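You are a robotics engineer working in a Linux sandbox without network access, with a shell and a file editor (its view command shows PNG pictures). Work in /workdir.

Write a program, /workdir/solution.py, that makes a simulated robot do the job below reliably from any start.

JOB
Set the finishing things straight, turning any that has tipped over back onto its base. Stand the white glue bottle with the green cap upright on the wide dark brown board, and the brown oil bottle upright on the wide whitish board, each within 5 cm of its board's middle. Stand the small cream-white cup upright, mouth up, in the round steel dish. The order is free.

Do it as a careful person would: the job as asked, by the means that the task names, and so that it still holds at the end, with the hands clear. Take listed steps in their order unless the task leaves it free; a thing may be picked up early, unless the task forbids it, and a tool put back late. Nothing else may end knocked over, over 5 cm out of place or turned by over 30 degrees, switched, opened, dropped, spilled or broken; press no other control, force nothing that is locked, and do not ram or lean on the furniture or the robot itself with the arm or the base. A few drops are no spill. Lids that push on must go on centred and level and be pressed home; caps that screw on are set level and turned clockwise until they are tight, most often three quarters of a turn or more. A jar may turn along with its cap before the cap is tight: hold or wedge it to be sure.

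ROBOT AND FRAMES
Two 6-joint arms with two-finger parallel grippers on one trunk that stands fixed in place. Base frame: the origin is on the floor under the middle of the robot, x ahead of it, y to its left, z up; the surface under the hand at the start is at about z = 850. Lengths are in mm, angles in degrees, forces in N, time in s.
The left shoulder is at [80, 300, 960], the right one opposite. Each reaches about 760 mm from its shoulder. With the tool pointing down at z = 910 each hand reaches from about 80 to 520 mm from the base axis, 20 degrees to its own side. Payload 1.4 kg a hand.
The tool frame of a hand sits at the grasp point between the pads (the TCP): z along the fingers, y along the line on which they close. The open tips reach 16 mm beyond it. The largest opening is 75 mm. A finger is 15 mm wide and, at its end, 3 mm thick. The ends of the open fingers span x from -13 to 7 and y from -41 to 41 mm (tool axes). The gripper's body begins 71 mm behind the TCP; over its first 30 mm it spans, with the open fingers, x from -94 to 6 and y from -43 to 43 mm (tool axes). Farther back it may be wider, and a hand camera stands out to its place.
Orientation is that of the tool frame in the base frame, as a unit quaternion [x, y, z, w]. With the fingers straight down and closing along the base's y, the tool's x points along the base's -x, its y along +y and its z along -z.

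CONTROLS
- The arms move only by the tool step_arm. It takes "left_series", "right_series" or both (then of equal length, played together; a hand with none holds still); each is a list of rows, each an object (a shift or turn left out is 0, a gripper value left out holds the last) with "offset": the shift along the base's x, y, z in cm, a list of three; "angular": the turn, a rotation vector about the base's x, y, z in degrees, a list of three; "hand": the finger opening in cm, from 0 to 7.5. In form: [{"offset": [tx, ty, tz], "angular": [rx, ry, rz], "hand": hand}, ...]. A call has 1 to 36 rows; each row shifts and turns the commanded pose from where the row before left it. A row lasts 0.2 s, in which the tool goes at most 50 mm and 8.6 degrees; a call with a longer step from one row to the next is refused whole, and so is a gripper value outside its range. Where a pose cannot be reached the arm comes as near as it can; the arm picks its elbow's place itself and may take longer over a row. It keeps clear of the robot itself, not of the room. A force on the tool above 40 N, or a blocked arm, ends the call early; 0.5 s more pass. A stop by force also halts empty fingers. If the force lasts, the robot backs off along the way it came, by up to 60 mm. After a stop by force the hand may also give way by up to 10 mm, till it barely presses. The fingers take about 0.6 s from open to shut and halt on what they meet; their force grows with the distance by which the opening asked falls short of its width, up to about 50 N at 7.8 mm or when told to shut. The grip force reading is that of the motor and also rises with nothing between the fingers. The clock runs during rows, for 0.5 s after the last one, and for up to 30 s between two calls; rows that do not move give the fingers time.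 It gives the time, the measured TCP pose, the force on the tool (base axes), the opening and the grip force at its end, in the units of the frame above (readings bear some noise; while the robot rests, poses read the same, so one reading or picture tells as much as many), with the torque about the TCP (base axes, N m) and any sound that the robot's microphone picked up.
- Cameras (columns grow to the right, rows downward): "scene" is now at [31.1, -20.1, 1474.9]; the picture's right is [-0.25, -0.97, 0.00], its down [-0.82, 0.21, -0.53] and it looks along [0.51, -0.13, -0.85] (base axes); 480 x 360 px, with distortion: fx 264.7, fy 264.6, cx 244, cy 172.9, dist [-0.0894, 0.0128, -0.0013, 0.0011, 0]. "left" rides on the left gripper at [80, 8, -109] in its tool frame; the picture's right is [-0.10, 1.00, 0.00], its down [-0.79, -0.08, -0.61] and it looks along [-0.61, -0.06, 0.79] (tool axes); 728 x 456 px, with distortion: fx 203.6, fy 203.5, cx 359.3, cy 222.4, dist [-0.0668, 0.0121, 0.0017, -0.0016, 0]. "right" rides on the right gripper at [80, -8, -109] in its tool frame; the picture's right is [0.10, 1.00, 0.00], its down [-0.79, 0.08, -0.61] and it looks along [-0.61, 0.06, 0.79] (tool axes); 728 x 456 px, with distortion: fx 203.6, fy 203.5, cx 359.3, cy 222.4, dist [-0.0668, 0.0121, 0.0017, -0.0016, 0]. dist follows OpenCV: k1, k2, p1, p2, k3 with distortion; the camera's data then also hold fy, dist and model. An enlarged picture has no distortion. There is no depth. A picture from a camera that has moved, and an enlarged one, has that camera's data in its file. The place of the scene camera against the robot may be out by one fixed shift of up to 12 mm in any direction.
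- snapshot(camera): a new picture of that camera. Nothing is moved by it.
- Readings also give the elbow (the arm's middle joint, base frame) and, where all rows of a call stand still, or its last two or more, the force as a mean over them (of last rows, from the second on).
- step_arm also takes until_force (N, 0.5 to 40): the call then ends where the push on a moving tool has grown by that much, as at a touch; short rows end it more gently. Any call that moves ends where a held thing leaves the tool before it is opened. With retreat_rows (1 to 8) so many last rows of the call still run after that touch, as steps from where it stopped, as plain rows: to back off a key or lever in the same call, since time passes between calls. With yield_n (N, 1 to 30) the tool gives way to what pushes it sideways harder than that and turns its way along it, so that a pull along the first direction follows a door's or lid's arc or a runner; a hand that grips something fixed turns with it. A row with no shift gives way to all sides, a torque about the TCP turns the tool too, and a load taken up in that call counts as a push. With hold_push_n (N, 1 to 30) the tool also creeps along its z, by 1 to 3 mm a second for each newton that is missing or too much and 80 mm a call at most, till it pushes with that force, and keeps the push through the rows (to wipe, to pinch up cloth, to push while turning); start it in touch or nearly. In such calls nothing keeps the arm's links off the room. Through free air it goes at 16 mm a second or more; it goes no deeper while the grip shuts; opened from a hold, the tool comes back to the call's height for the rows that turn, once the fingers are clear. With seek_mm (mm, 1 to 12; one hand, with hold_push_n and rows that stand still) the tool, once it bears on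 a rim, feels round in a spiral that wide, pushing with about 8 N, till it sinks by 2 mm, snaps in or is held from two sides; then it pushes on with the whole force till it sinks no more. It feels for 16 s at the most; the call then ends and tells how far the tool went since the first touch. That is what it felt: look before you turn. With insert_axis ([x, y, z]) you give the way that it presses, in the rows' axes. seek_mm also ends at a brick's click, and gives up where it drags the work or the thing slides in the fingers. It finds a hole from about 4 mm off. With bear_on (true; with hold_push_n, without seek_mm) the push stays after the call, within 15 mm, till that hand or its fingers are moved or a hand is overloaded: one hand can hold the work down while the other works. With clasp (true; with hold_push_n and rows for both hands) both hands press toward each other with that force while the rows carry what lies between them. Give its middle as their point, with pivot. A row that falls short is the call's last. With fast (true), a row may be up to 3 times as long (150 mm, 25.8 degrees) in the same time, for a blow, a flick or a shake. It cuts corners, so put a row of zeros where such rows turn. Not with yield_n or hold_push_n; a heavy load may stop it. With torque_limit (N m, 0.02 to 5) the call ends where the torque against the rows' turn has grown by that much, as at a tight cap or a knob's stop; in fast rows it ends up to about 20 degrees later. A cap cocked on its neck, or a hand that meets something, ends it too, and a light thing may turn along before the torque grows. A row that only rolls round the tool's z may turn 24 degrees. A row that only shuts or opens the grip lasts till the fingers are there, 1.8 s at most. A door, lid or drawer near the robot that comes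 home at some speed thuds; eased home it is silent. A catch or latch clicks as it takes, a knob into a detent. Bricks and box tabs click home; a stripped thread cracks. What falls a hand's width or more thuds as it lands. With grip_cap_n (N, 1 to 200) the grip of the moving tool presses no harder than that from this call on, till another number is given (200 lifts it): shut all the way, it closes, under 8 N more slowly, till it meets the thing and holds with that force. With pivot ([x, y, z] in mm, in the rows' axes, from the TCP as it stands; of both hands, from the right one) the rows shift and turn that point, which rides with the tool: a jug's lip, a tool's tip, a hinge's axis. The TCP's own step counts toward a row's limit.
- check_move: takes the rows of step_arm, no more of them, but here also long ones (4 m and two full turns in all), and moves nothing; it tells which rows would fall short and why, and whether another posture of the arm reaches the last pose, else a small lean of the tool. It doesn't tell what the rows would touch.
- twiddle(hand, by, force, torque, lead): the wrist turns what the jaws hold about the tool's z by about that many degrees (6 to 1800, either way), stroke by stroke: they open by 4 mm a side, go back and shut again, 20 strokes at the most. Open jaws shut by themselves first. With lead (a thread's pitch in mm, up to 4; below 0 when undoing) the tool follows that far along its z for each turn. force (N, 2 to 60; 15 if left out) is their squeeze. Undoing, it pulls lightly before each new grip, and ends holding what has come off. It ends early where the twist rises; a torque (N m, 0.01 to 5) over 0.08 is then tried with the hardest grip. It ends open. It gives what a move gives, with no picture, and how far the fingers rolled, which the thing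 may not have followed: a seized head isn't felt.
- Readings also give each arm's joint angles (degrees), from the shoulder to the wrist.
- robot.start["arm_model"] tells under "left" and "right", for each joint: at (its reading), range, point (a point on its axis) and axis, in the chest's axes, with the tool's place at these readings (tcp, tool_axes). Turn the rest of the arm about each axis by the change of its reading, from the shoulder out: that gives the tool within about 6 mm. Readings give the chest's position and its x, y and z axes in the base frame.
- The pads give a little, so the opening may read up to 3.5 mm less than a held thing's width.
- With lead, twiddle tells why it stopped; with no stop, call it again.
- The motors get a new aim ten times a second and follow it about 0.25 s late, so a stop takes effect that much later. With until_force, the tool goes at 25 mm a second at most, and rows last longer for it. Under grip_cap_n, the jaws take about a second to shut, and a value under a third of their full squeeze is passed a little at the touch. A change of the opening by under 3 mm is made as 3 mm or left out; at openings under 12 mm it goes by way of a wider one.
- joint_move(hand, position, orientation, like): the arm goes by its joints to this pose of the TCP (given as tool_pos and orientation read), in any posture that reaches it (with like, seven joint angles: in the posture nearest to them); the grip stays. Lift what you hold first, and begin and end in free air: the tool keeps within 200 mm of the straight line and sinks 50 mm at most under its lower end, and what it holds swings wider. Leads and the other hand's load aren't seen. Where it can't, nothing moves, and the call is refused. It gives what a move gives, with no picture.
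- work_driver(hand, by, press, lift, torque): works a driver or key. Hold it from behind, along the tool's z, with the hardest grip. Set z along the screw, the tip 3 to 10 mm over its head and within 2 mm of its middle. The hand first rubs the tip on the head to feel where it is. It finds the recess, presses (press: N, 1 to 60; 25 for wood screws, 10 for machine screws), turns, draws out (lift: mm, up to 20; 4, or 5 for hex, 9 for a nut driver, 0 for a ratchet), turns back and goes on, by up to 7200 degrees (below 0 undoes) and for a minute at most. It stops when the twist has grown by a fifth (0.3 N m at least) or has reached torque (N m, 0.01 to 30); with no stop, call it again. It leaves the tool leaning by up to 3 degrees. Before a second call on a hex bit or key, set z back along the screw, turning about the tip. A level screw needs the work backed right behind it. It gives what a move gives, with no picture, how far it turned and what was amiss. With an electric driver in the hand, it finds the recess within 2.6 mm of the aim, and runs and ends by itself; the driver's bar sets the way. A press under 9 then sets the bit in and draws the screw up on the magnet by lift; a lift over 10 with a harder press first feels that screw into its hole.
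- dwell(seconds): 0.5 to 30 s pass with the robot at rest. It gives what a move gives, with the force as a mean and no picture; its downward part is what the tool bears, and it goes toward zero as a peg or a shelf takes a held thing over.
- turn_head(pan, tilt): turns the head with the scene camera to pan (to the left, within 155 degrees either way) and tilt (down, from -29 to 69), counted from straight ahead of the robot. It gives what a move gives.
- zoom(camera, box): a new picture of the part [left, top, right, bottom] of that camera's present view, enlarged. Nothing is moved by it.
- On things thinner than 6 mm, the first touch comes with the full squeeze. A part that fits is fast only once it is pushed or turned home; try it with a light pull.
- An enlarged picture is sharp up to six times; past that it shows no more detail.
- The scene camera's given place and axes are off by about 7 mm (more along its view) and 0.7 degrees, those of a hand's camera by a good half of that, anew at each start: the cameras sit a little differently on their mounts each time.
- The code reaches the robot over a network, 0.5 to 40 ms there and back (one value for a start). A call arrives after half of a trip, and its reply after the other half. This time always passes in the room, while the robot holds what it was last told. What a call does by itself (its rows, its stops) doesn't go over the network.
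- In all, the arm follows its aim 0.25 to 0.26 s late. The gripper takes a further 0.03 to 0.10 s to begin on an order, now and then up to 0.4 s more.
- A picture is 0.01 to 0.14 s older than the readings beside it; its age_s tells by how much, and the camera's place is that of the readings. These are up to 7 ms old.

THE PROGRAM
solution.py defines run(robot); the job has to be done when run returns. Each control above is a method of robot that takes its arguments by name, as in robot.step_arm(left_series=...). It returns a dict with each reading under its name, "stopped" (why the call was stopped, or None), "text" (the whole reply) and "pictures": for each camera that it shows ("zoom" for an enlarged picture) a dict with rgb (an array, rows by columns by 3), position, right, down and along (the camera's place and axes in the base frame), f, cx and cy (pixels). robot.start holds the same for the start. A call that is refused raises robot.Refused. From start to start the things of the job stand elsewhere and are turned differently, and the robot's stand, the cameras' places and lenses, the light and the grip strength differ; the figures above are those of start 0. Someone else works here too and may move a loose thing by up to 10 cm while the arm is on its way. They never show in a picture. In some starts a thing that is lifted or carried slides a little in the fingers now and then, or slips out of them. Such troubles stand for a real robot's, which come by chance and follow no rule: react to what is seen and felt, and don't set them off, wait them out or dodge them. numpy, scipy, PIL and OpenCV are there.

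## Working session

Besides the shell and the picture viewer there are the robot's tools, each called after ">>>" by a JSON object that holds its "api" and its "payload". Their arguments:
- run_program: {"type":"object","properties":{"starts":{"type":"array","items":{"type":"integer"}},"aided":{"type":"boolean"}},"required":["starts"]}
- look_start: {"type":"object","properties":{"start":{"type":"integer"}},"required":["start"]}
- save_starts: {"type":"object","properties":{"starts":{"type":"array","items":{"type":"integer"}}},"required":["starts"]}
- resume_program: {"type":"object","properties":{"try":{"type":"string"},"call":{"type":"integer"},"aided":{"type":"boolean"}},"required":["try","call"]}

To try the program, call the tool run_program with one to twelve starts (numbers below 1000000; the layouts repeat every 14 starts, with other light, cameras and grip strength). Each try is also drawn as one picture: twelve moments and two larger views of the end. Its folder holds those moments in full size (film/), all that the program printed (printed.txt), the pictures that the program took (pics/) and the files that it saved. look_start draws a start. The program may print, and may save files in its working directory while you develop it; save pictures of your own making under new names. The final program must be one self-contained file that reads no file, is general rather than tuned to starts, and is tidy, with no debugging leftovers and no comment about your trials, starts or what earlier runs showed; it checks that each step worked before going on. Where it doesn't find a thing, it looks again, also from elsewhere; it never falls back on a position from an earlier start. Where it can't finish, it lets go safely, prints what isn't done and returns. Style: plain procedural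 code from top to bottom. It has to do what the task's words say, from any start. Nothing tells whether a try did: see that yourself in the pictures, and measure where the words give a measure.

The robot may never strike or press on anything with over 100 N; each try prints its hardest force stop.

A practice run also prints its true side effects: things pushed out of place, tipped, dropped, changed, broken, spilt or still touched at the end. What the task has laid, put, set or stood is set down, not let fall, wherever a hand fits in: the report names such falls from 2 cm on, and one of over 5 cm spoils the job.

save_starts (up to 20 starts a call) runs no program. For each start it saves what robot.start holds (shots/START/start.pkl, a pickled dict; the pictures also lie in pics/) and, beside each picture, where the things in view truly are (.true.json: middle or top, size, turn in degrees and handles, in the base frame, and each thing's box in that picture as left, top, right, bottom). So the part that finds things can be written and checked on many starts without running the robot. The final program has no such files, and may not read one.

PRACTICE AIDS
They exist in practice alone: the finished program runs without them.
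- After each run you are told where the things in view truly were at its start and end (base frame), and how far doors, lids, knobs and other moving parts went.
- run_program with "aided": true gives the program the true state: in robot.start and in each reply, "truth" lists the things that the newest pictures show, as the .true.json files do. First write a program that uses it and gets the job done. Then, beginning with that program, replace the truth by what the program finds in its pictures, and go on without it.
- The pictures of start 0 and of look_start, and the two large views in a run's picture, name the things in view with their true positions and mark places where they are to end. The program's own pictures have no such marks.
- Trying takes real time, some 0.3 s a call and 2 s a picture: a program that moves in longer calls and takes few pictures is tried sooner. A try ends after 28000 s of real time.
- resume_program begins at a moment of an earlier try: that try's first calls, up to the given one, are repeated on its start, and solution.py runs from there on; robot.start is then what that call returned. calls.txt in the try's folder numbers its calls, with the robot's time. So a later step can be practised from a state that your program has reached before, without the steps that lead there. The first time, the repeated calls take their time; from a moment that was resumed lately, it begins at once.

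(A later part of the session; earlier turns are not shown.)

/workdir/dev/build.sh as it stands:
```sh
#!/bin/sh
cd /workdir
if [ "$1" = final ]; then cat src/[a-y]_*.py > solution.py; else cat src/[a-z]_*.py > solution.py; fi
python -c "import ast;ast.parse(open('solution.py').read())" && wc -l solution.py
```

>>> {"api": "run_program", "payload": {"starts": [20006,31417,42730,53903,64222,75535,86848,97167,108480,219795,330102,441418]}}

```text
start 20006: the program ran to its end; ended at 295 s after 171 calls; force stops 0; side effects: none; picture: runs/026_start20006/film.png
truly, at the start (base frame, mm): glue bottle middle [347.0, -272.0, 880.0], turned -17.0 degrees; walnut board middle [714.0, -91.0, 861.0], turned 179.0 degrees; oil bottle middle [514.0, 105.0, 944.0], turned -90.0 degrees; ash board middle [596.0, 229.0, 860.0], turned -5.0 degrees; oil dish middle [423.0, -23.0, 891.0], turned -85.0 degrees; lid middle [323.0, -348.0, 880.0], turned -17.0 degrees; steel parts dish middle [513.0, -377.0, 871.0], turned 128.0 degrees; tape measure middle [450.0, -160.0, 883.0], turned -90.0 degrees; rubber stamp middle [465.0, 120.0, 889.0], turned -96.0 degrees; lid middle [514.0, 105.0, 1033.0], turned -90.0 degrees; wood shaving middle [590.0, -500.0, 852.0], turned -128.0 degrees; oak rail middle [450.0, 570.0, 865.0], turned -90.0 degrees; duct tape middle [517.0, -10.0, 874.0], turned -90.0 degrees; right dowel middle [670.0, 460.0, 898.0], slid to 0.0 (shut 0.0, open 14.0); glue brush middle [720.0, -280.0, 857.0], turned -90.0 degrees; wood shaving middle [600.0, -570.0, 853.0], turned 8.0 degrees
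truly, at the end (base frame, mm): glue bottle middle [717.0, -87.0, 956.0], turned -172.0 degrees; walnut board middle [714.0, -91.0, 861.0], turned 179.0 degrees; oil bottle middle [601.0, 231.0, 964.0], turned -72.0 degrees; ash board middle [596.0, 229.0, 860.0], turned -5.0 degrees; oil dish middle [513.0, -379.0, 887.0], turned -157.0 degrees; spare dish top [513.0, -377.0, 864.0], turned 128.0 degrees; oak rail middle [450.0, 570.0, 865.0], turned -90.0 degrees; ash offcut middle [365.0, 690.0, 862.0], turned -60.0 degrees; walnut offcut middle [430.0, 720.0, 862.0], turned -90.0 degrees; steel parts dish middle [513.0, -377.0, 871.0], turned 128.0 degrees; vice jaw middle [310.0, -850.0, 920.0], slid to 0.0 (shut 0.0, open 80.0); vice screw bar middle [235.0, -850.0, 896.0], turned to 0.0 degrees (shut 0.0, open 200.0); wood shaving middle [590.0, -500.0, 852.0], turned -128.0 degrees; wood shaving middle [600.0, -570.0, 853.0], turned 8.0 degrees; oak stick middle [570.0, -680.0, 862.0], turned 0.0 degrees; tape measure middle [450.0, -160.0, 883.0], turned -90.0 degrees
truly, parts that move: right dowel slides from 0 (shut) to 14 (open) mm: 0 at the start, 0 to 0 on the way, 0 at the end; middle bench drawer slides from 0 (shut) to 360 (open) mm: 0 at the start, 0 to 0 on the way, 0 at the end; vice jaw slides from 0 (shut) to 80 (open) mm: 0 at the start, 0 to 0 on the way, 0 at the end; vice screw bar turns from 0 (shut) to 200 (open) degrees: 0 at the start, 0 to 0 on the way, 0 at the end; right bench drawer slides from 0 (shut) to 360 (open) mm: 0 at the start, 0 to 0 on the way, 0 at the end; left bench drawer slides from 0 (shut) to 360 (open) mm: 0 at the start, 0 to 0 on the way, 0 at the end
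Both bottles and the cup stand upright on their places.

start 31417: the program ran to its end; ended at 378 s after 209 calls; force stops 0; side effects: none; picture: runs/026_start31417/film.png
truly, at the start (base frame, mm): glue bottle middle [403.0, -228.0, 880.0], turned -10.0 degrees; walnut board middle [726.0, 75.0, 861.0], turned -98.0 degrees; oil bottle middle [564.0, 155.0, 944.0], turned -90.0 degrees; ash board middle [588.0, 295.0, 860.0], turned 167.0 degrees; oil dish middle [473.0, 27.0, 891.0], turned -85.0 degrees; spare dish top [563.0, -265.0, 864.0], turned 66.0 degrees; lid middle [389.0, -307.0, 880.0], turned -10.0 degrees; rubber stamp middle [515.0, 170.0, 889.0], turned -96.0 degrees; steel parts dish middle [563.0, -265.0, 871.0], turned 66.0 degrees; lid middle [564.0, 155.0, 1033.0], turned -90.0 degrees; tape measure middle [499.0, -106.0, 883.0], turned -94.0 degrees; duct tape middle [567.0, 40.0, 874.0], turned -90.0 degrees; oak rail middle [500.0, 620.0, 865.0], turned -90.0 degrees; middle bench drawer middle [579.0, 75.0, 695.0], slid to 0.0 (shut 0.0, open 360.0); right dowel middle [720.0, 510.0, 898.0], slid to 0.0 (shut 0.0, open 14.0); right bench drawer middle [579.0, -515.0, 695.0], slid to 0.0 (shut 0.0, open 360.0)
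truly, at the end (base frame, mm): glue bottle middle [708.0, 52.0, 956.0], turned -164.0 degrees; walnut board middle [726.0, 75.0, 861.0], turned -98.0 degrees; oil bottle middle [593.0, 291.0, 964.0], turned -72.0 degrees; ash board middle [588.0, 295.0, 860.0], turned 167.0 degrees; oil dish middle [565.0, -267.0, 887.0], turned -109.0 degrees; spare dish top [563.0, -265.0, 864.0], turned 66.0 degrees; vice screw bar middle [285.0, -800.0, 896.0], turned to 0.0 degrees (shut 0.0, open 200.0); oak rail middle [500.0, 620.0, 865.0], turned -90.0 degrees; vice jaw middle [360.0, -800.0, 920.0], slid to 0.0 (shut 0.0, open 80.0); ash offcut middle [415.0, 740.0, 862.0], turned -60.0 degrees; walnut offcut middle [480.0, 770.0, 862.0], turned -90.0 degrees; lid middle [593.0, 291.0, 1053.0], turned -72.0 degrees; steel parts dish middle [563.0, -265.0, 871.0], turned 66.0 degrees; oak stick middle [620.0, -630.0, 862.0], turned 0.0 degrees; wood shaving middle [640.0, -450.0, 852.0], turned -128.0 degrees; wood shaving middle [650.0, -520.0, 853.0], turned 8.0 degrees
truly, parts that move: middle bench drawer slides from 0 (shut) to 360 (open) mm: 0 at the start, 0 to 0 on the way, 0 at the end; right dowel slides from 0 (shut) to 14 (open) mm: 0 at the start, 0 to 0 on the way, 0 at the end; right bench drawer slides from 0 (shut) to 360 (open) mm: 0 at the start, 0 to 0 on the way, 0 at the end; vice screw bar turns from 0 (shut) to 200 (open) degrees: 0 at the start, 0 to 0 on the way, 0 at the end; vice jaw slides from 0 (shut) to 80 (open) mm: 0 at the start, 0 to 0 on the way, 0 at the end
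Trouble: the right arm was stopped: stopped in row 7 (right hand): the held thing left the tool; the commanded pose is now the measured one
Both bottles and the cup stand upright on their places.

start 42730: the program ran to its end; ended at 379 s after 225 calls; force stops 0; side effects: none; picture: runs/026_start42730/film.png
truly, at the start (base frame, mm): glue bottle middle [491.0, -253.0, 879.0], turned -1.0 degrees; walnut board middle [769.0, -6.0, 861.0], turned -17.0 degrees; oil bottle middle [564.0, 155.0, 944.0], turned -90.0 degrees; ash board middle [695.0, 219.0, 860.0], turned 88.0 degrees; oil dish middle [473.0, 27.0, 891.0], turned -85.0 degrees; spare dish top [633.0, -257.0, 864.0], turned -79.0 degrees; lid middle [488.0, -332.0, 878.0], turned -1.0 degrees; rubber stamp middle [515.0, 170.0, 889.0], turned -96.0 degrees; tape measure middle [500.0, -110.0, 883.0], turned -90.0 degrees; steel parts dish middle [633.0, -257.0, 871.0], turned -79.0 degrees; lid middle [564.0, 155.0, 1033.0], turned -90.0 degrees; duct tape middle [567.0, 40.0, 874.0], turned -90.0 degrees; oak rail middle [500.0, 620.0, 865.0], turned -90.0 degrees; right bench drawer middle [579.0, -515.0, 695.0], slid to 0.0 (shut 0.0, open 360.0); middle bench drawer middle [579.0, 75.0, 695.0], slid to 0.0 (shut 0.0, open 360.0); glue brush middle [770.0, -230.0, 857.0], turned -90.0 degrees
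truly, at the end (base frame, mm): glue bottle middle [745.0, -18.0, 956.0], turned 38.0 degrees; walnut board middle [769.0, -6.0, 861.0], turned -17.0 degrees; oil bottle middle [697.0, 209.0, 964.0], turned -84.0 degrees; ash board middle [695.0, 219.0, 860.0], turned 89.0 degrees; oil dish middle [636.0, -258.0, 887.0], turned -147.0 degrees; spare dish top [633.0, -257.0, 864.0], turned -79.0 degrees; oak rail middle [500.0, 620.0, 865.0], turned -90.0 degrees; ash offcut middle [415.0, 740.0, 862.0], turned -60.0 degrees; vice screw bar middle [285.0, -800.0, 896.0], turned to 0.0 degrees (shut 0.0, open 200.0); vice jaw middle [360.0, -800.0, 920.0], slid to 0.0 (shut 0.0, open 80.0); walnut offcut middle [480.0, 770.0, 862.0], turned -90.0 degrees; oak stick middle [620.0, -630.0, 862.0], turned 0.0 degrees; wood shaving middle [640.0, -450.0, 852.0], turned -128.0 degrees; wood shaving middle [650.0, -520.0, 853.0], turned 8.0 degrees; rubber stamp middle [514.0, 170.0, 889.0], turned -97.0 degrees
truly, parts that move: right bench drawer slides from 0 (shut) to 360 (open) mm: 0 at the start, 0 to 0 on the way, 0 at the end; middle bench drawer slides from 0 (shut) to 360 (open) mm: 0 at the start, 0 to 0 on the way, 0 at the end; right dowel slides from 0 (shut) to 14 (open) mm: 0 at the start, 0 to 0 on the way, 0 at the end; vice screw bar turns from 0 (shut) to 200 (open) degrees: 0 at the start, 0 to 0 on the way, 0 at the end; vice jaw slides from 0 (shut) to 80 (open) mm: 0 at the start, 0 to 0 on the way, 0 at the end
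Both bottles and the cup stand upright on their places.

start 53903: the program ran to its end; ended at 353 s after 191 calls; force stops 0; side effects: none; picture: runs/026_start53903/film.png
truly, at the start (base frame, mm): glue bottle middle [491.0, -253.0, 879.0], turned -1.0 degrees; walnut board middle [700.0, 10.0, 861.0], turned -82.0 degrees; oil bottle middle [564.0, 155.0, 944.0], turned -90.0 degrees; ash board middle [700.0, 280.0, 860.0], turned -96.0 degrees; oil dish middle [473.0, 27.0, 891.0], turned -85.0 degrees; spare dish top [631.0, -278.0, 864.0], turned -168.0 degrees; lid middle [488.0, -332.0, 878.0], turned -1.0 degrees; rubber stamp middle [515.0, 170.0, 889.0], turned -96.0 degrees; tape measure middle [500.0, -110.0, 883.0], turned -90.0 degrees; steel parts dish middle [631.0, -278.0, 871.0], turned -168.0 degrees; lid middle [564.0, 155.0, 1033.0], turned -90.0 degrees; duct tape middle [567.0, 40.0, 874.0], turned -90.0 degrees; wood shaving middle [650.0, -520.0, 853.0], turned 8.0 degrees; oak rail middle [500.0, 620.0, 865.0], turned -90.0 degrees; right bench drawer middle [579.0, -515.0, 695.0], slid to 0.0 (shut 0.0, open 360.0); middle bench drawer middle [579.0, 75.0, 695.0], slid to 0.0 (shut 0.0, open 360.0)
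truly, at the end (base frame, mm): glue bottle middle [703.0, 12.0, 956.0], turned 52.0 degrees; walnut board middle [700.0, 10.0, 861.0], turned -82.0 degrees; oil bottle middle [699.0, 282.0, 964.0], turned -70.0 degrees; ash board middle [700.0, 280.0, 860.0], turned -96.0 degrees; oil dish middle [632.0, -280.0, 887.0], turned 178.0 degrees; spare dish top [631.0, -278.0, 864.0], turned -168.0 degrees; vice screw bar middle [285.0, -800.0, 896.0], turned to 0.0 degrees (shut 0.0, open 200.0); oak rail middle [500.0, 620.0, 865.0], turned -90.0 degrees; vice jaw middle [360.0, -800.0, 920.0], slid to 0.0 (shut 0.0, open 80.0); ash offcut middle [415.0, 740.0, 862.0], turned -60.0 degrees; walnut offcut middle [480.0, 770.0, 862.0], turned -90.0 degrees; oak stick middle [620.0, -630.0, 862.0], turned 0.0 degrees; wood shaving middle [640.0, -450.0, 852.0], turned -128.0 degrees; wood shaving middle [650.0, -520.0, 853.0], turned 8.0 degrees; rubber stamp middle [514.0, 170.0, 889.0], turned -97.0 degrees; walnut stick middle [620.0, -705.0, 862.0], turned 5.0 degrees
truly, parts that move: right bench drawer slides from 0 (shut) to 360 (open) mm: 0 at the start, 0 to 0 on the way, 0 at the end; middle bench drawer slides from 0 (shut) to 360 (open) mm: 0 at the start, 0 to 0 on the way, 0 at the end; right dowel slides from 0 (shut) to 14 (open) mm: 0 at the start, 0 to 0 on the way, 0 at the end; vice screw bar turns from 0 (shut) to 200 (open) degrees: 0 at the start, 0 to 0 on the way, 0 at the end; vice jaw slides from 0 (shut) to 80 (open) mm: 0 at the start, 0 to 0 on the way, 0 at the end
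Trouble: the cup lies otherwise than it seemed
Both bottles and the cup stand upright on their places.

start 64222: the program ran to its end; ended at 345 s after 192 calls; force stops 0; side effects: none; picture: runs/026_start64222/film.png
truly, at the start (base frame, mm): glue bottle middle [441.0, -253.0, 879.0], turned -1.0 degrees; walnut board middle [650.0, 10.0, 861.0], turned -82.0 degrees; oil bottle middle [514.0, 155.0, 944.0], turned -90.0 degrees; ash board middle [646.0, 303.0, 860.0], turned 90.0 degrees; oil dish middle [423.0, 27.0, 891.0], turned -85.0 degrees; spare dish top [572.0, -327.0, 864.0], turned 157.0 degrees; lid middle [438.0, -332.0, 878.0], turned -1.0 degrees; rubber stamp middle [465.0, 170.0, 889.0], turned -96.0 degrees; tape measure middle [450.0, -110.0, 883.0], turned -90.0 degrees; lid middle [514.0, 155.0, 1033.0], turned -90.0 degrees; steel parts dish middle [572.0, -327.0, 871.0], turned 157.0 degrees; duct tape middle [517.0, 40.0, 874.0], turned -90.0 degrees; oak rail middle [450.0, 620.0, 865.0], turned -90.0 degrees; middle bench drawer middle [529.0, 75.0, 695.0], slid to 0.0 (shut 0.0, open 360.0); right dowel middle [670.0, 510.0, 898.0], slid to 0.0 (shut 0.0, open 14.0); right bench drawer middle [529.0, -515.0, 695.0], slid to 0.0 (shut 0.0, open 360.0)
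truly, at the end (base frame, mm): glue bottle middle [657.0, 14.0, 956.0], turned 60.0 degrees; walnut board middle [650.0, 10.0, 861.0], turned -82.0 degrees; oil bottle middle [647.0, 307.0, 964.0], turned -72.0 degrees; ash board middle [646.0, 303.0, 860.0], turned 90.0 degrees; oil dish middle [573.0, -328.0, 887.0], turned -174.0 degrees; spare dish top [572.0, -327.0, 864.0], turned 157.0 degrees; oak rail middle [450.0, 620.0, 865.0], turned -90.0 degrees; ash offcut middle [365.0, 740.0, 862.0], turned -60.0 degrees; vice jaw middle [310.0, -800.0, 920.0], slid to 0.0 (shut 0.0, open 80.0); vice screw bar middle [235.0, -800.0, 896.0], turned to 0.0 degrees (shut 0.0, open 200.0); walnut offcut middle [430.0, 770.0, 862.0], turned -90.0 degrees; wood shaving middle [590.0, -450.0, 852.0], turned -128.0 degrees; oak stick middle [570.0, -630.0, 862.0], turned 0.0 degrees; wood shaving middle [600.0, -520.0, 853.0], turned 8.0 degrees; steel parts dish middle [572.0, -327.0, 871.0], turned 157.0 degrees; rubber stamp middle [453.0, 175.0, 889.0], turned -102.0 degrees
truly, parts that move: middle bench drawer slides from 0 (shut) to 360 (open) mm: 0 at the start, 0 to 0 on the way, 0 at the end; right dowel slides from 0 (shut) to 14 (open) mm: 0 at the start, 0 to 0 on the way, 0 at the end; right bench drawer slides from 0 (shut) to 360 (open) mm: 0 at the start, 0 to 0 on the way, 0 at the end; vice jaw slides from 0 (shut) to 80 (open) mm: 0 at the start, 0 to 0 on the way, 0 at the end; vice screw bar turns from 0 (shut) to 200 (open) degrees: 0 at the start, 0 to 0 on the way, 0 at the end
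Trouble: the left arm was stopped: stopped in row 10 (left hand): the arm was blocked; the commanded pose is now the measured one
Both bottles and the cup stand upright on their places.

start 75535: the program ran to its end; ended at 332 s after 184 calls; force stops 0; side effects: none; picture: runs/026_start75535/film.png
truly, at the start (base frame, mm): glue bottle middle [346.0, -210.0, 880.0], turned -9.0 degrees; walnut board middle [650.0, 10.0, 861.0], turned -82.0 degrees; oil bottle middle [514.0, 155.0, 944.0], turned -90.0 degrees; ash board middle [555.0, 364.0, 860.0], turned 4.0 degrees; oil dish middle [423.0, 27.0, 891.0], turned -85.0 degrees; spare dish top [517.0, -256.0, 864.0], turned 9.0 degrees; lid middle [333.0, -288.0, 880.0], turned -9.0 degrees; steel parts dish middle [517.0, -256.0, 871.0], turned 9.0 degrees; rubber stamp middle [465.0, 170.0, 889.0], turned -96.0 degrees; tape measure middle [450.0, -110.0, 883.0], turned -90.0 degrees; lid middle [514.0, 155.0, 1033.0], turned -90.0 degrees; duct tape middle [517.0, 40.0, 874.0], turned -90.0 degrees; wood shaving middle [600.0, -520.0, 853.0], turned 8.0 degrees; right bench drawer middle [529.0, -515.0, 695.0], slid to 0.0 (shut 0.0, open 360.0); oak rail middle [450.0, 620.0, 865.0], turned -90.0 degrees; middle bench drawer middle [529.0, 75.0, 695.0], slid to 0.0 (shut 0.0, open 360.0)
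truly, at the end (base frame, mm): glue bottle middle [656.0, 14.0, 956.0], turned -149.0 degrees; walnut board middle [650.0, 10.0, 861.0], turned -82.0 degrees; oil bottle middle [562.0, 365.0, 964.0], turned -65.0 degrees; ash board middle [555.0, 364.0, 860.0], turned 4.0 degrees; oil dish middle [520.0, -255.0, 887.0], turned -158.0 degrees; spare dish top [517.0, -256.0, 864.0], turned 9.0 degrees; oak rail middle [450.0, 620.0, 865.0], turned -90.0 degrees; vice jaw middle [310.0, -800.0, 920.0], slid to 0.0 (shut 0.0, open 80.0); vice screw bar middle [235.0, -800.0, 896.0], turned to 0.0 degrees (shut 0.0, open 200.0); lid middle [562.0, 365.0, 1053.0], turned -65.0 degrees; oak stick middle [570.0, -630.0, 862.0], turned 0.0 degrees; wood shaving middle [590.0, -450.0, 852.0], turned -128.0 degrees; wood shaving middle [600.0, -520.0, 853.0], turned 8.0 degrees; steel parts dish middle [517.0, -256.0, 871.0], turned 9.0 degrees; rubber stamp middle [464.0, 171.0, 889.0], turned -97.0 degrees; walnut stick middle [570.0, -705.0, 862.0], turned 5.0 degrees
truly, parts that move: right bench drawer slides from 0 (shut) to 360 (open) mm: 0 at the start, 0 to 0 on the way, 0 at the end; middle bench drawer slides from 0 (shut) to 360 (open) mm: 0 at the start, 0 to 0 on the way, 0 at the end; right dowel slides from 0 (shut) to 14 (open) mm: 0 at the start, 0 to 0 on the way, 0 at the end; vice screw bar turns from 0 (shut) to 200 (open) degrees: 0 at the start, 0 to 0 on the way, 0 at the end; vice jaw slides from 0 (shut) to 80 (open) mm: 0 at the start, 0 to 0 on the way, 0 at the end; left dowel slides from 0 (shut) to 14 (open) mm: 0 at the start, 0 to 0 on the way, 0 at the end
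Both bottles and the cup stand upright on their places.

start 86848: the program ran to its end; ended at 321 s after 182 calls; force stops 0; side effects: none; picture: runs/026_start86848/film.png
truly, at the start (base frame, mm): glue bottle middle [541.0, -303.0, 879.0], turned -1.0 degrees; walnut board middle [757.0, -33.0, 861.0], turned -83.0 degrees; oil bottle middle [614.0, 105.0, 944.0], turned -90.0 degrees; ash board middle [687.0, 249.0, 860.0], turned -14.0 degrees; oil dish middle [523.0, -23.0, 891.0], turned -85.0 degrees; spare dish top [690.0, -296.0, 864.0], turned -23.0 degrees; rubber stamp middle [565.0, 120.0, 889.0], turned -96.0 degrees; lid middle [538.0, -382.0, 878.0], turned -1.0 degrees; oak rail middle [550.0, 570.0, 865.0], turned -90.0 degrees; lid middle [614.0, 105.0, 1033.0], turned -90.0 degrees; vice jaw middle [410.0, -850.0, 920.0], slid to 0.0 (shut 0.0, open 80.0); right bench drawer middle [629.0, -565.0, 695.0], slid to 0.0 (shut 0.0, open 360.0); oak stick middle [670.0, -680.0, 862.0], turned 0.0 degrees; duct tape middle [617.0, -10.0, 874.0], turned -90.0 degrees; ash offcut middle [465.0, 690.0, 862.0], turned -60.0 degrees; right dowel middle [770.0, 460.0, 898.0], slid to 0.0 (shut 0.0, open 14.0)
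truly, at the end (base frame, mm): glue bottle middle [760.0, -35.0, 956.0], turned 53.0 degrees; walnut board middle [757.0, -33.0, 861.0], turned -83.0 degrees; oil bottle middle [696.0, 242.0, 964.0], turned -73.0 degrees; ash board middle [687.0, 249.0, 860.0], turned -14.0 degrees; oil dish middle [688.0, -298.0, 887.0], turned 147.0 degrees; spare dish top [690.0, -296.0, 864.0], turned -23.0 degrees; ash offcut middle [465.0, 690.0, 862.0], turned -60.0 degrees; oak rail middle [550.0, 570.0, 865.0], turned -90.0 degrees; vice screw bar middle [335.0, -850.0, 896.0], turned to 0.0 degrees (shut 0.0, open 200.0); walnut offcut middle [530.0, 720.0, 862.0], turned -90.0 degrees; vice jaw middle [410.0, -850.0, 920.0], slid to 0.0 (shut 0.0, open 80.0)
truly, parts that move: vice jaw slides from 0 (shut) to 80 (open) mm: 0 at the start, 0 to 0 on the way, 0 at the end; right bench drawer slides from 0 (shut) to 360 (open) mm: 0 at the start, 0 to 0 on the way, 0 at the end; right dowel slides from 0 (shut) to 14 (open) mm: 0 at the start, 0 to 0 on the way, 0 at the end; middle bench drawer slides from 0 (shut) to 360 (open) mm: 0 at the start, 0 to 0 on the way, 0 at the end; left bench drawer slides from 0 (shut) to 360 (open) mm: 0 at the start, 0 to 0 on the way, 0 at the end; vice screw bar turns from 0 (shut) to 200 (open) degrees: 0 at the start, 0 to 0 on the way, 0 at the end
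Both bottles and the cup stand upright on their places.

start 97167: the program ran to its end; ended at 328 s after 185 calls; force stops 0; side effects: none; picture: runs/026_start97167/film.png
truly, at the start (base frame, mm): glue bottle middle [491.0, -253.0, 879.0], turned -1.0 degrees; walnut board middle [714.0, 8.0, 861.0], turned -91.0 degrees; oil bottle middle [564.0, 155.0, 944.0], turned -90.0 degrees; ash board middle [696.0, 321.0, 860.0], turned 95.0 degrees; oil dish middle [473.0, 27.0, 891.0], turned -85.0 degrees; spare dish top [600.0, -285.0, 864.0], turned 124.0 degrees; rubber stamp middle [515.0, 170.0, 889.0], turned -96.0 degrees; lid middle [488.0, -332.0, 878.0], turned -1.0 degrees; lid middle [564.0, 155.0, 1033.0], turned -90.0 degrees; vice jaw middle [360.0, -800.0, 920.0], slid to 0.0 (shut 0.0, open 80.0); oak stick middle [620.0, -630.0, 862.0], turned 0.0 degrees; right bench drawer middle [579.0, -515.0, 695.0], slid to 0.0 (shut 0.0, open 360.0); duct tape middle [567.0, 40.0, 874.0], turned -90.0 degrees; walnut stick middle [620.0, -705.0, 862.0], turned 5.0 degrees; oak rail middle [500.0, 620.0, 865.0], turned -90.0 degrees; middle bench drawer middle [579.0, 75.0, 695.0], slid to 0.0 (shut 0.0, open 360.0)
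truly, at the end (base frame, mm): glue bottle middle [717.0, 11.0, 956.0], turned 35.0 degrees; walnut board middle [714.0, 8.0, 861.0], turned -91.0 degrees; oil bottle middle [701.0, 311.0, 964.0], turned -75.0 degrees; ash board middle [696.0, 321.0, 860.0], turned 95.0 degrees; oil dish middle [601.0, -286.0, 887.0], turned 171.0 degrees; spare dish top [600.0, -285.0, 864.0], turned 125.0 degrees; oak rail middle [500.0, 620.0, 865.0], turned -90.0 degrees; vice screw bar middle [285.0, -800.0, 896.0], turned to 0.0 degrees (shut 0.0, open 200.0); ash offcut middle [415.0, 740.0, 862.0], turned -60.0 degrees; vice jaw middle [360.0, -800.0, 920.0], slid to 0.0 (shut 0.0, open 80.0); walnut offcut middle [480.0, 770.0, 862.0], turned -90.0 degrees; oak stick middle [620.0, -630.0, 862.0], turned 0.0 degrees; wood shaving middle [640.0, -450.0, 852.0], turned -128.0 degrees; wood shaving middle [650.0, -520.0, 853.0], turned 8.0 degrees; steel parts dish middle [600.0, -285.0, 871.0], turned 125.0 degrees; rubber stamp middle [514.0, 171.0, 889.0], turned -97.0 degrees
truly, parts that move: vice jaw slides from 0 (shut) to 80 (open) mm: 0 at the start, 0 to 0 on the way, 0 at the end; right bench drawer slides from 0 (shut) to 360 (open) mm: 0 at the start, 0 to 0 on the way, 0 at the end; middle bench drawer slides from 0 (shut) to 360 (open) mm: 0 at the start, 0 to 0 on the way, 0 at the end; right dowel slides from 0 (shut) to 14 (open) mm: 0 at the start, 0 to 0 on the way, 0 at the end; vice screw bar turns from 0 (shut) to 200 (open) degrees: 0 at the start, 0 to 0 on the way, 0 at the end
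Trouble: the cup lies otherwise than it seemed
Both bottles and the cup stand upright on their places.

start 108480: the program ran to its end; ended at 443 s after 233 calls; force stops 0; side effects: none; picture: runs/026_start108480/film.png
truly, at the start (base frame, mm): glue bottle middle [491.0, -253.0, 879.0], turned -1.0 degrees; walnut board middle [700.0, 10.0, 861.0], turned -82.0 degrees; oil bottle middle [564.0, 155.0, 944.0], turned -90.0 degrees; ash board middle [674.0, 273.0, 860.0], turned 87.0 degrees; oil dish middle [473.0, 27.0, 891.0], turned -85.0 degrees; spare dish top [617.0, -261.0, 864.0], turned 117.0 degrees; rubber stamp middle [515.0, 170.0, 889.0], turned -96.0 degrees; lid middle [488.0, -332.0, 878.0], turned -1.0 degrees; lid middle [564.0, 155.0, 1033.0], turned -90.0 degrees; vice jaw middle [360.0, -800.0, 920.0], slid to 0.0 (shut 0.0, open 80.0); oak stick middle [620.0, -630.0, 862.0], turned 0.0 degrees; duct tape middle [567.0, 40.0, 874.0], turned -90.0 degrees; right bench drawer middle [579.0, -515.0, 695.0], slid to 0.0 (shut 0.0, open 360.0); walnut stick middle [620.0, -705.0, 862.0], turned 5.0 degrees; oak rail middle [500.0, 620.0, 865.0], turned -90.0 degrees; middle bench drawer middle [579.0, 75.0, 695.0], slid to 0.0 (shut 0.0, open 360.0)
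truly, at the end (base frame, mm): glue bottle middle [704.0, 10.0, 956.0], turned 53.0 degrees; walnut board middle [700.0, 10.0, 861.0], turned -82.0 degrees; oil bottle middle [676.0, 274.0, 964.0], turned -81.0 degrees; ash board middle [674.0, 273.0, 860.0], turned 87.0 degrees; oil dish middle [617.0, -262.0, 887.0], turned -174.0 degrees; spare dish top [617.0, -261.0, 864.0], turned 117.0 degrees; oak rail middle [500.0, 620.0, 865.0], turned -90.0 degrees; ash offcut middle [415.0, 740.0, 862.0], turned -60.0 degrees; vice screw bar middle [285.0, -800.0, 896.0], turned to 0.0 degrees (shut 0.0, open 200.0); vice jaw middle [360.0, -800.0, 920.0], slid to 0.0 (shut 0.0, open 80.0); walnut offcut middle [480.0, 770.0, 862.0], turned -90.0 degrees; oak stick middle [620.0, -630.0, 862.0], turned 0.0 degrees; wood shaving middle [640.0, -450.0, 852.0], turned -128.0 degrees; wood shaving middle [650.0, -520.0, 853.0], turned 8.0 degrees; rubber stamp middle [514.0, 171.0, 889.0], turned -97.0 degrees
truly, parts that move: vice jaw slides from 0 (shut) to 80 (open) mm: 0 at the start, 0 to 0 on the way, 0 at the end; right bench drawer slides from 0 (shut) to 360 (open) mm: 0 at the start, 0 to 0 on the way, 0 at the end; middle bench drawer slides from 0 (shut) to 360 (open) mm: 0 at the start, 0 to 0 on the way, 0 at the end; right dowel slides from 0 (shut) to 14 (open) mm: 0 at the start, 0 to 0 on the way, 0 at the end; vice screw bar turns from 0 (shut) to 200 (open) degrees: 0 at the start, 0 to 0 on the way, 0 at the end
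Trouble: the right arm was stopped: stopped in row 1 (right hand): the held thing left the tool; the commanded pose is now the measured one
Trouble: the right arm was stopped: stopped in row 7 (right hand): the held thing left the tool; the commanded pose is now the measured one
Both bottles and the cup stand upright on their places.

start 219795: the program ran to its end; ended at 382 s after 208 calls; force stops 0; side effects: none; picture: runs/026_start219795/film.png
truly, at the start (base frame, mm): glue bottle middle [541.0, -303.0, 879.0], turned -1.0 degrees; walnut board middle [742.0, -60.0, 861.0], turned -90.0 degrees; oil bottle middle [614.0, 105.0, 944.0], turned -90.0 degrees; ash board middle [746.0, 255.0, 860.0], turned 86.0 degrees; oil dish middle [523.0, -23.0, 891.0], turned -85.0 degrees; spare dish top [669.0, -339.0, 864.0], turned -61.0 degrees; rubber stamp middle [565.0, 120.0, 889.0], turned -96.0 degrees; lid middle [538.0, -382.0, 878.0], turned -1.0 degrees; oak rail middle [550.0, 570.0, 865.0], turned -90.0 degrees; vice screw bar middle [335.0, -850.0, 896.0], turned to 0.0 degrees (shut 0.0, open 200.0); vice jaw middle [410.0, -850.0, 920.0], slid to 0.0 (shut 0.0, open 80.0); lid middle [614.0, 105.0, 1033.0], turned -90.0 degrees; right bench drawer middle [629.0, -565.0, 695.0], slid to 0.0 (shut 0.0, open 360.0); oak stick middle [670.0, -680.0, 862.0], turned 0.0 degrees; duct tape middle [617.0, -10.0, 874.0], turned -90.0 degrees; ash offcut middle [465.0, 690.0, 862.0], turned -60.0 degrees
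truly, at the end (base frame, mm): glue bottle middle [737.0, -56.0, 956.0], turned 30.0 degrees; walnut board middle [742.0, -60.0, 861.0], turned -90.0 degrees; oil bottle middle [741.0, 248.0, 964.0], turned -73.0 degrees; ash board middle [746.0, 255.0, 860.0], turned 86.0 degrees; oil dish middle [671.0, -340.0, 887.0], turned -180.0 degrees; spare dish top [669.0, -339.0, 864.0], turned -61.0 degrees; ash offcut middle [465.0, 690.0, 862.0], turned -60.0 degrees; oak rail middle [550.0, 570.0, 865.0], turned -90.0 degrees; vice screw bar middle [335.0, -850.0, 896.0], turned to 0.0 degrees (shut 0.0, open 200.0); vice jaw middle [410.0, -850.0, 920.0], slid to 0.0 (shut 0.0, open 80.0); walnut offcut middle [530.0, 720.0, 862.0], turned -90.0 degrees
truly, parts that move: vice screw bar turns from 0 (shut) to 200 (open) degrees: 0 at the start, 0 to 0 on the way, 0 at the end; vice jaw slides from 0 (shut) to 80 (open) mm: 0 at the start, 0 to 0 on the way, 0 at the end; right bench drawer slides from 0 (shut) to 360 (open) mm: 0 at the start, 0 to 0 on the way, 0 at the end; right dowel slides from 0 (shut) to 14 (open) mm: 0 at the start, 0 to 0 on the way, 0 at the end; middle bench drawer slides from 0 (shut) to 360 (open) mm: 0 at the start, 0 to 0 on the way, 0 at the end; left bench drawer slides from 0 (shut) to 360 (open) mm: 0 at the start, 0 to 0 on the way, 0 at the end
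Trouble: the right arm was stopped: stopped in row 9 (right hand): the held thing left the tool; the commanded pose is now the measured one
Both bottles and the cup stand upright on their places.

start 330102: the program ran to its end; ended at 360 s after 209 calls; force stops 0; side effects: none; picture: runs/026_start330102/film.png
truly, at the start (base frame, mm): glue bottle middle [441.0, -303.0, 879.0], turned -1.0 degrees; walnut board middle [725.0, -98.0, 861.0], turned -177.0 degrees; oil bottle middle [514.0, 105.0, 944.0], turned -90.0 degrees; ash board middle [560.0, 234.0, 860.0], turned 6.0 degrees; oil dish middle [423.0, -23.0, 891.0], turned -85.0 degrees; spare dish top [564.0, -344.0, 864.0], turned -158.0 degrees; rubber stamp middle [465.0, 120.0, 889.0], turned -96.0 degrees; lid middle [438.0, -382.0, 878.0], turned -1.0 degrees; lid middle [514.0, 105.0, 1033.0], turned -90.0 degrees; oak rail middle [450.0, 570.0, 865.0], turned -90.0 degrees; right bench drawer middle [529.0, -565.0, 695.0], slid to 0.0 (shut 0.0, open 360.0); oak stick middle [570.0, -680.0, 862.0], turned 0.0 degrees; right dowel middle [670.0, 460.0, 898.0], slid to 0.0 (shut 0.0, open 14.0); steel parts dish middle [564.0, -344.0, 871.0], turned -158.0 degrees; duct tape middle [517.0, -10.0, 874.0], turned -90.0 degrees; walnut stick middle [570.0, -755.0, 862.0], turned 5.0 degrees
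truly, at the end (base frame, mm): glue bottle middle [731.0, -95.0, 956.0], turned 29.0 degrees; walnut board middle [725.0, -98.0, 861.0], turned -177.0 degrees; oil bottle middle [567.0, 227.0, 964.0], turned -76.0 degrees; ash board middle [560.0, 234.0, 860.0], turned 6.0 degrees; oil dish middle [566.0, -345.0, 887.0], turned -151.0 degrees; spare dish top [564.0, -344.0, 864.0], turned -158.0 degrees; oak rail middle [450.0, 570.0, 865.0], turned -90.0 degrees; ash offcut middle [365.0, 690.0, 862.0], turned -60.0 degrees; walnut offcut middle [430.0, 720.0, 862.0], turned -90.0 degrees; vice jaw middle [310.0, -850.0, 920.0], slid to 0.0 (shut 0.0, open 80.0); vice screw bar middle [235.0, -850.0, 896.0], turned to 0.0 degrees (shut 0.0, open 200.0); wood shaving middle [590.0, -500.0, 852.0], turned -128.0 degrees; steel parts dish middle [564.0, -344.0, 871.0], turned -158.0 degrees; wood shaving middle [600.0, -570.0, 853.0], turned 8.0 degrees; oak stick middle [570.0, -680.0, 862.0], turned 0.0 degrees; lid middle [567.0, 227.0, 1053.0], turned -76.0 degrees
truly, parts that move: right bench drawer slides from 0 (shut) to 360 (open) mm: 0 at the start, 0 to 0 on the way, 0 at the end; right dowel slides from 0 (shut) to 14 (open) mm: 0 at the start, 0 to 0 on the way, 0 at the end; middle bench drawer slides from 0 (shut) to 360 (open) mm: 0 at the start, 0 to 0 on the way, 0 at the end; vice jaw slides from 0 (shut) to 80 (open) mm: 0 at the start, 0 to 0 on the way, 0 at the end; vice screw bar turns from 0 (shut) to 200 (open) degrees: 0 at the start, 0 to 0 on the way, 0 at the end
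Trouble: the left arm was stopped: stopped in row 5 (left hand): the held thing left the tool; the commanded pose is now the measured one
Both bottles and the cup stand upright on their places.

start 441418: the program ran to its end; ended at 624 s after 310 calls; force stops 0; side effects: none; picture: runs/026_start441418/film.png
truly, at the start (base frame, mm): glue bottle middle [441.0, -303.0, 879.0], turned -1.0 degrees; walnut board middle [661.0, -37.0, 861.0], turned 91.0 degrees; oil bottle middle [514.0, 105.0, 944.0], turned -90.0 degrees; ash board middle [620.0, 224.0, 860.0], turned 90.0 degrees; oil dish middle [423.0, -23.0, 891.0], turned -85.0 degrees; spare dish top [549.0, -390.0, 864.0], turned 87.0 degrees; rubber stamp middle [465.0, 120.0, 889.0], turned -96.0 degrees; lid middle [438.0, -382.0, 878.0], turned -1.0 degrees; lid middle [514.0, 105.0, 1033.0], turned -90.0 degrees; oak rail middle [450.0, 570.0, 865.0], turned -90.0 degrees; steel parts dish middle [549.0, -390.0, 871.0], turned 87.0 degrees; right bench drawer middle [529.0, -565.0, 695.0], slid to 0.0 (shut 0.0, open 360.0); oak stick middle [570.0, -680.0, 862.0], turned 0.0 degrees; vice jaw middle [310.0, -850.0, 920.0], slid to 0.0 (shut 0.0, open 80.0); right dowel middle [670.0, 460.0, 898.0], slid to 0.0 (shut 0.0, open 14.0); duct tape middle [517.0, -10.0, 874.0], turned -90.0 degrees
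truly, at the end (base frame, mm): glue bottle middle [666.0, -42.0, 956.0], turned 67.0 degrees; walnut board middle [661.0, -37.0, 861.0], turned 91.0 degrees; oil bottle middle [625.0, 219.0, 964.0], turned -75.0 degrees; ash board middle [620.0, 224.0, 860.0], turned 90.0 degrees; oil dish middle [550.0, -392.0, 887.0], turned -164.0 degrees; spare dish top [549.0, -390.0, 864.0], turned 87.0 degrees; oak rail middle [450.0, 570.0, 865.0], turned -90.0 degrees; ash offcut middle [365.0, 690.0, 862.0], turned -60.0 degrees; walnut offcut middle [430.0, 720.0, 862.0], turned -90.0 degrees; steel parts dish middle [549.0, -390.0, 871.0], turned 87.0 degrees; wood shaving middle [590.0, -500.0, 852.0], turned -128.0 degrees; vice jaw middle [310.0, -850.0, 920.0], slid to 0.0 (shut 0.0, open 80.0); vice screw bar middle [235.0, -850.0, 896.0], turned to 0.0 degrees (shut 0.0, open 200.0); wood shaving middle [600.0, -570.0, 853.0], turned 8.0 degrees; oak stick middle [570.0, -680.0, 862.0], turned 0.0 degrees; tape measure middle [448.0, -159.0, 883.0], turned -93.0 degrees
truly, parts that move: right bench drawer slides from 0 (shut) to 360 (open) mm: 0 at the start, 0 to 0 on the way, 0 at the end; vice jaw slides from 0 (shut) to 80 (open) mm: 0 at the start, 0 to 0 on the way, 0 at the end; right dowel slides from 0 (shut) to 14 (open) mm: 0 at the start, 0 to 0 on the way, 0 at the end; middle bench drawer slides from 0 (shut) to 360 (open) mm: 0 at the start, 0 to 0 on the way, 0 at the end; vice screw bar turns from 0 (shut) to 200 (open) degrees: 0 at the start, 0 to 0 on the way, 0 at the end; left bench drawer slides from 0 (shut) to 360 (open) mm: 0 at the start, 0 to 0 on the way, 0 at the end
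Trouble: the right arm was stopped: stopped in row 11 (right hand): the held thing left the tool; the commanded pose is now the measured one
Both bottles and the cup stand upright on their places.
```

View /workdir/runs/026_start441418/film.png

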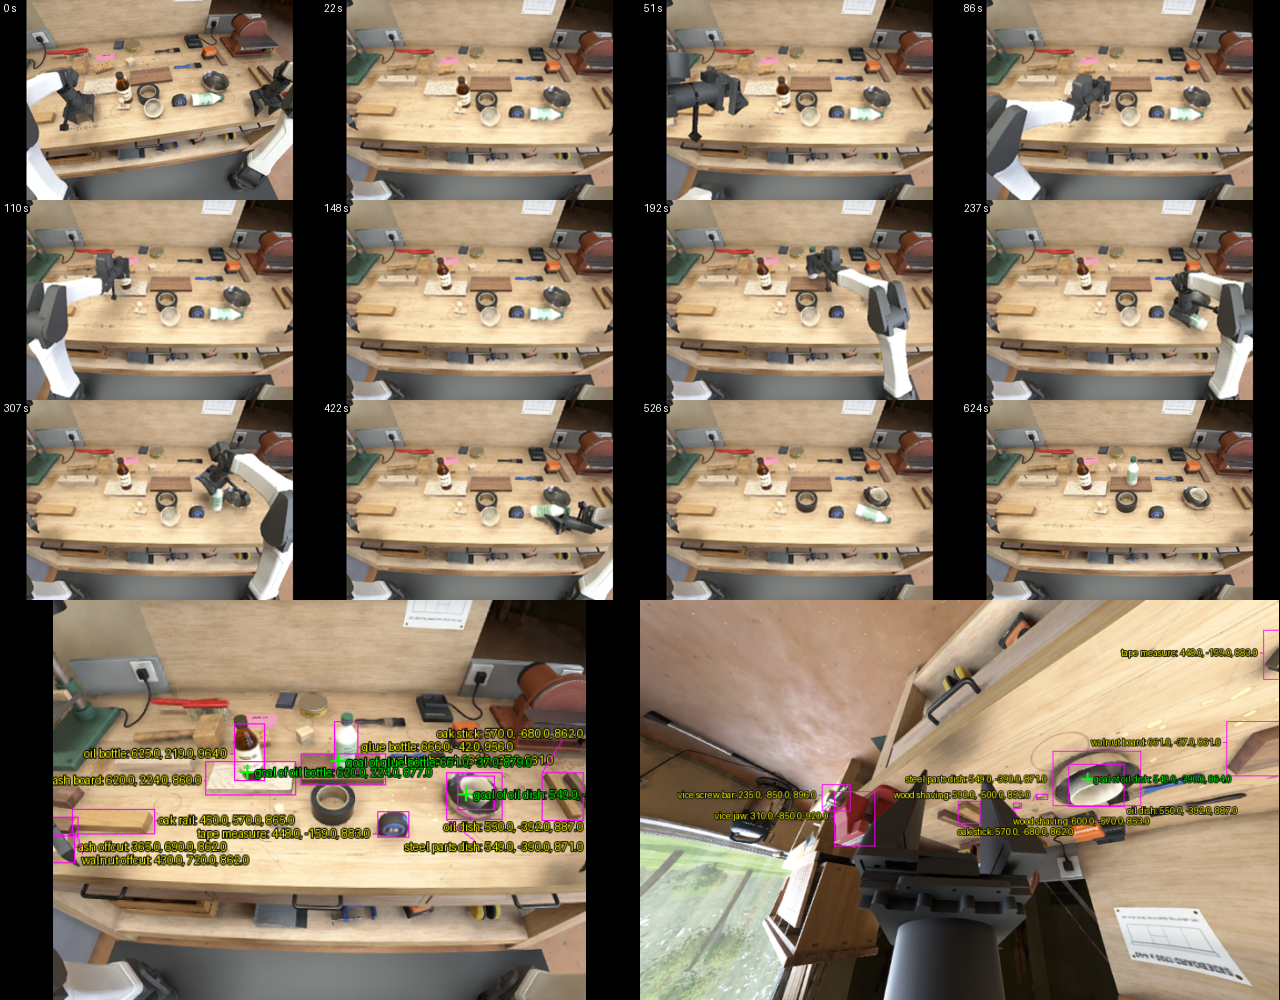

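View /workdir/runs/026_start64222/film.png

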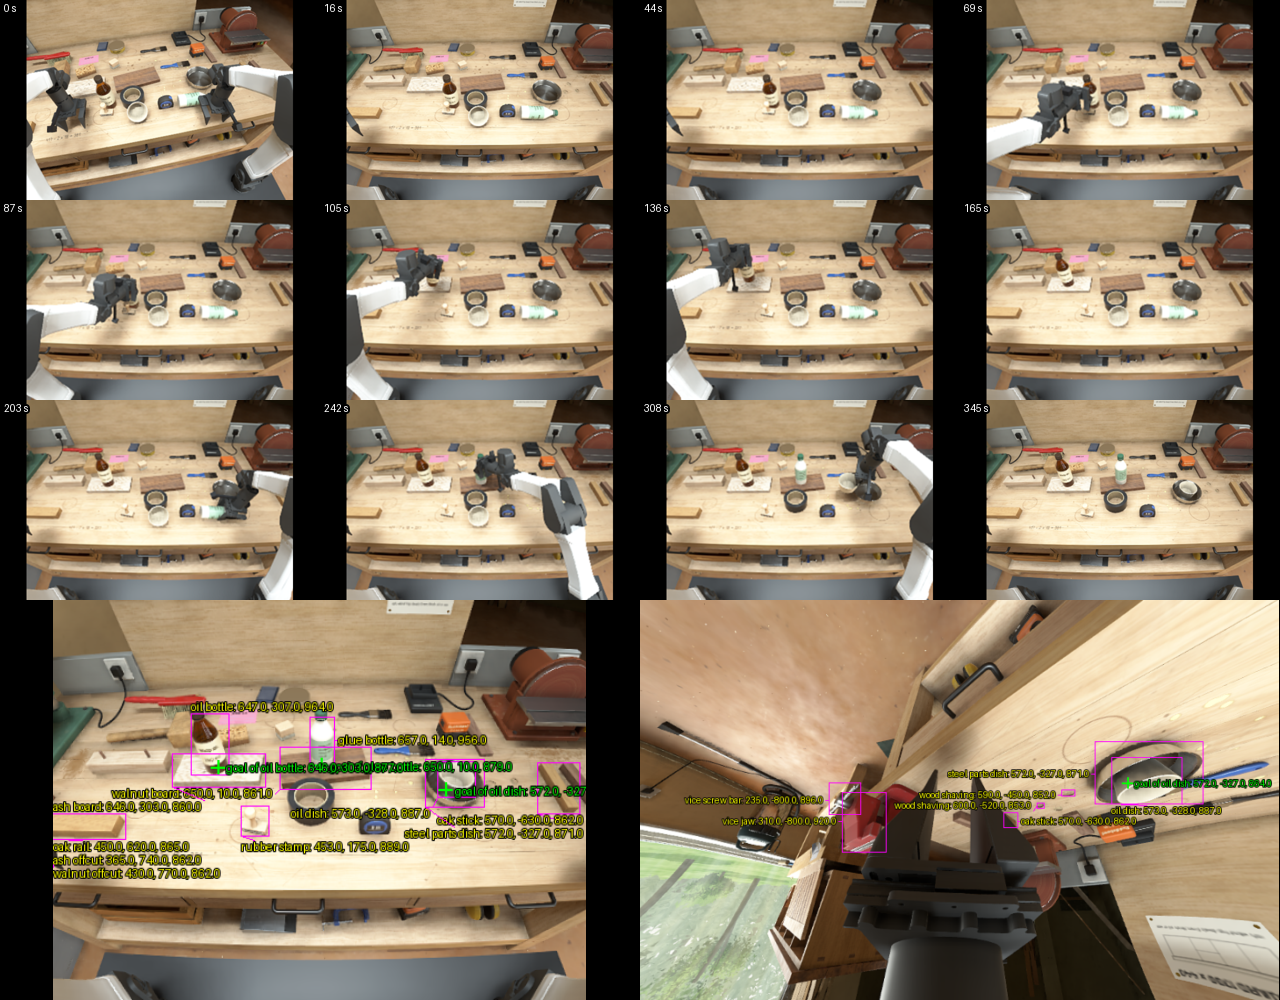

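```bash
cd /workdir; cat src/[a-y]_*.py | cmp - solution.py && echo same; grep -n '#' solution.py | grep -v '^[0-9]*:# ---' | cut -c1-160; grep -n 'print(' solution.py | cut -c1-140; grep -nE 'open\(|pickle|truth|import ' solution.py; grep -h Trouble runs/02[46]_*/printed.txt | sed 's/row [0-9]*//' | cut -c1-100 | sort | uniq -c; grep -n -i 'blocked' runs/026_start64222/calls.txt | cut -c1-200 | head
```

```text
same
22:RIG = {}  # the robot, its latest readings, and what has been learnt about its arms and cameras
24:SUPPORTS = {"dark board": (120, 55, 22), "pale board": (120, 55, 20), "steel dish": (55, 55, 14)}  # half sizes, top
163:# A tone is a colour's log brightness, log red/green and log green/blue.
168:PAINTS = {  # tones against the bench top, and their spreads
518:SEARCH_ORDER = {  # nearer things first, each with the least score that counts as found
814:STAND_OFF = 65  # how far from a grip the hand waits and looks
815:HOVER = 55  # how high over its place a carried thing waits
816:SAG = 12 * UP  # how much lower than it is read the hand may be
818:WIDTHS = {"oil bottle": 64, "glue bottle": 60, "cup": 10}  # the most that the fingers span when shut on each
835:GRIPS = {  # a bottle is taken by its cap only where its body is hemmed in
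992:        print(f"Trouble: {trouble}")
1200:            print(f"Trouble: {trouble}")
1241:        print("Not done: nothing was found on the bench.")
1260:        print(f"Not done: the {name} does not stand on the {JOBS[name]}.")
1262:        print("Both bottles and the cup stand upright on their places.")
10:from itertools import groupby
12:import cv2
13:import numpy as np
14:from scipy.ndimage import gaussian_filter
15:from scipy.spatial import cKDTree
16:from scipy.spatial.transform import Rotation
      2 Trouble: the cup lies otherwise than it seemed
      1 Trouble: the left arm was stopped: stopped in  (left hand): the arm was blocked; the commanded pose 
      1 Trouble: the left arm was stopped: stopped in  (left hand): the held thing left the tool; the comman
      5 Trouble: the right arm was stopped: stopped in  (right hand): the held thing left the tool; the comm
```

```bash
cd /workdir; cp solution.py dev/final_026.py; dev/build.sh
```

```text
1364 solution.py
```

>>> {"api": "run_program", "payload": {"starts": [441418], "aided": true}}

```text
start 441418: the program ran to its end; ended at 312 s after 177 calls; force stops 0; side effects: none; picture: runs/027_start441418/film.png
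truly, at the start (base frame, mm): glue bottle middle [441.0, -303.0, 879.0], turned -1.0 degrees; walnut board middle [661.0, -37.0, 861.0], turned 91.0 degrees; oil bottle middle [514.0, 105.0, 944.0], turned -90.0 degrees; ash board middle [620.0, 224.0, 860.0], turned 90.0 degrees; oil dish middle [423.0, -23.0, 891.0], turned -85.0 degrees; spare dish top [549.0, -390.0, 864.0], turned 87.0 degrees; rubber stamp middle [465.0, 120.0, 889.0], turned -96.0 degrees; lid middle [438.0, -382.0, 878.0], turned -1.0 degrees; lid middle [514.0, 105.0, 1033.0], turned -90.0 degrees; oak rail middle [450.0, 570.0, 865.0], turned -90.0 degrees; steel parts dish middle [549.0, -390.0, 871.0], turned 87.0 degrees; right bench drawer middle [529.0, -565.0, 695.0], slid to 0.0 (shut 0.0, open 360.0); oak stick middle [570.0, -680.0, 862.0], turned 0.0 degrees; vice jaw middle [310.0, -850.0, 920.0], slid to 0.0 (shut 0.0, open 80.0); right dowel middle [670.0, 460.0, 898.0], slid to 0.0 (shut 0.0, open 14.0); duct tape middle [517.0, -10.0, 874.0], turned -90.0 degrees
truly, at the end (base frame, mm): glue bottle middle [672.0, -39.0, 956.0], turned 54.0 degrees; walnut board middle [661.0, -37.0, 861.0], turned 91.0 degrees; oil bottle middle [626.0, 218.0, 964.0], turned -74.0 degrees; ash board middle [620.0, 224.0, 860.0], turned 90.0 degrees; oil dish middle [546.0, -392.0, 887.0], turned -161.0 degrees; spare dish top [548.0, -390.0, 864.0], turned 86.0 degrees; oak rail middle [450.0, 570.0, 865.0], turned -90.0 degrees; ash offcut middle [365.0, 690.0, 862.0], turned -60.0 degrees; walnut offcut middle [430.0, 720.0, 862.0], turned -90.0 degrees; steel parts dish middle [548.0, -390.0, 871.0], turned 86.0 degrees; wood shaving middle [590.0, -500.0, 852.0], turned -128.0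 degrees; vice jaw middle [310.0, -850.0, 920.0], slid to 0.0 (shut 0.0, open 80.0); vice screw bar middle [235.0, -850.0, 896.0], turned to 0.0 degrees (shut 0.0, open 200.0); wood shaving middle [600.0, -570.0, 853.0], turned 8.0 degrees; oak stick middle [570.0, -680.0, 862.0], turned 0.0 degrees; tape measure middle [450.0, -160.0, 883.0], turned -90.0 degrees
truly, parts that move: right bench drawer slides from 0 (shut) to 360 (open) mm: 0 at the start, 0 to 0 on the way, 0 at the end; vice jaw slides from 0 (shut) to 80 (open) mm: 0 at the start, 0 to 0 on the way, 0 at the end; right dowel slides from 0 (shut) to 14 (open) mm: 0 at the start, 0 to 0 on the way, 0 at the end; middle bench drawer slides from 0 (shut) to 360 (open) mm: 0 at the start, 0 to 0 on the way, 0 at the end; vice screw bar turns from 0 (shut) to 200 (open) degrees: 0 at the start, 0 to 0 on the way, 0 at the end; left bench drawer slides from 0 (shut) to 360 (open) mm: 0 at the start, 0 to 0 on the way, 0 at the end
Both bottles and the cup stand upright on their places.
```

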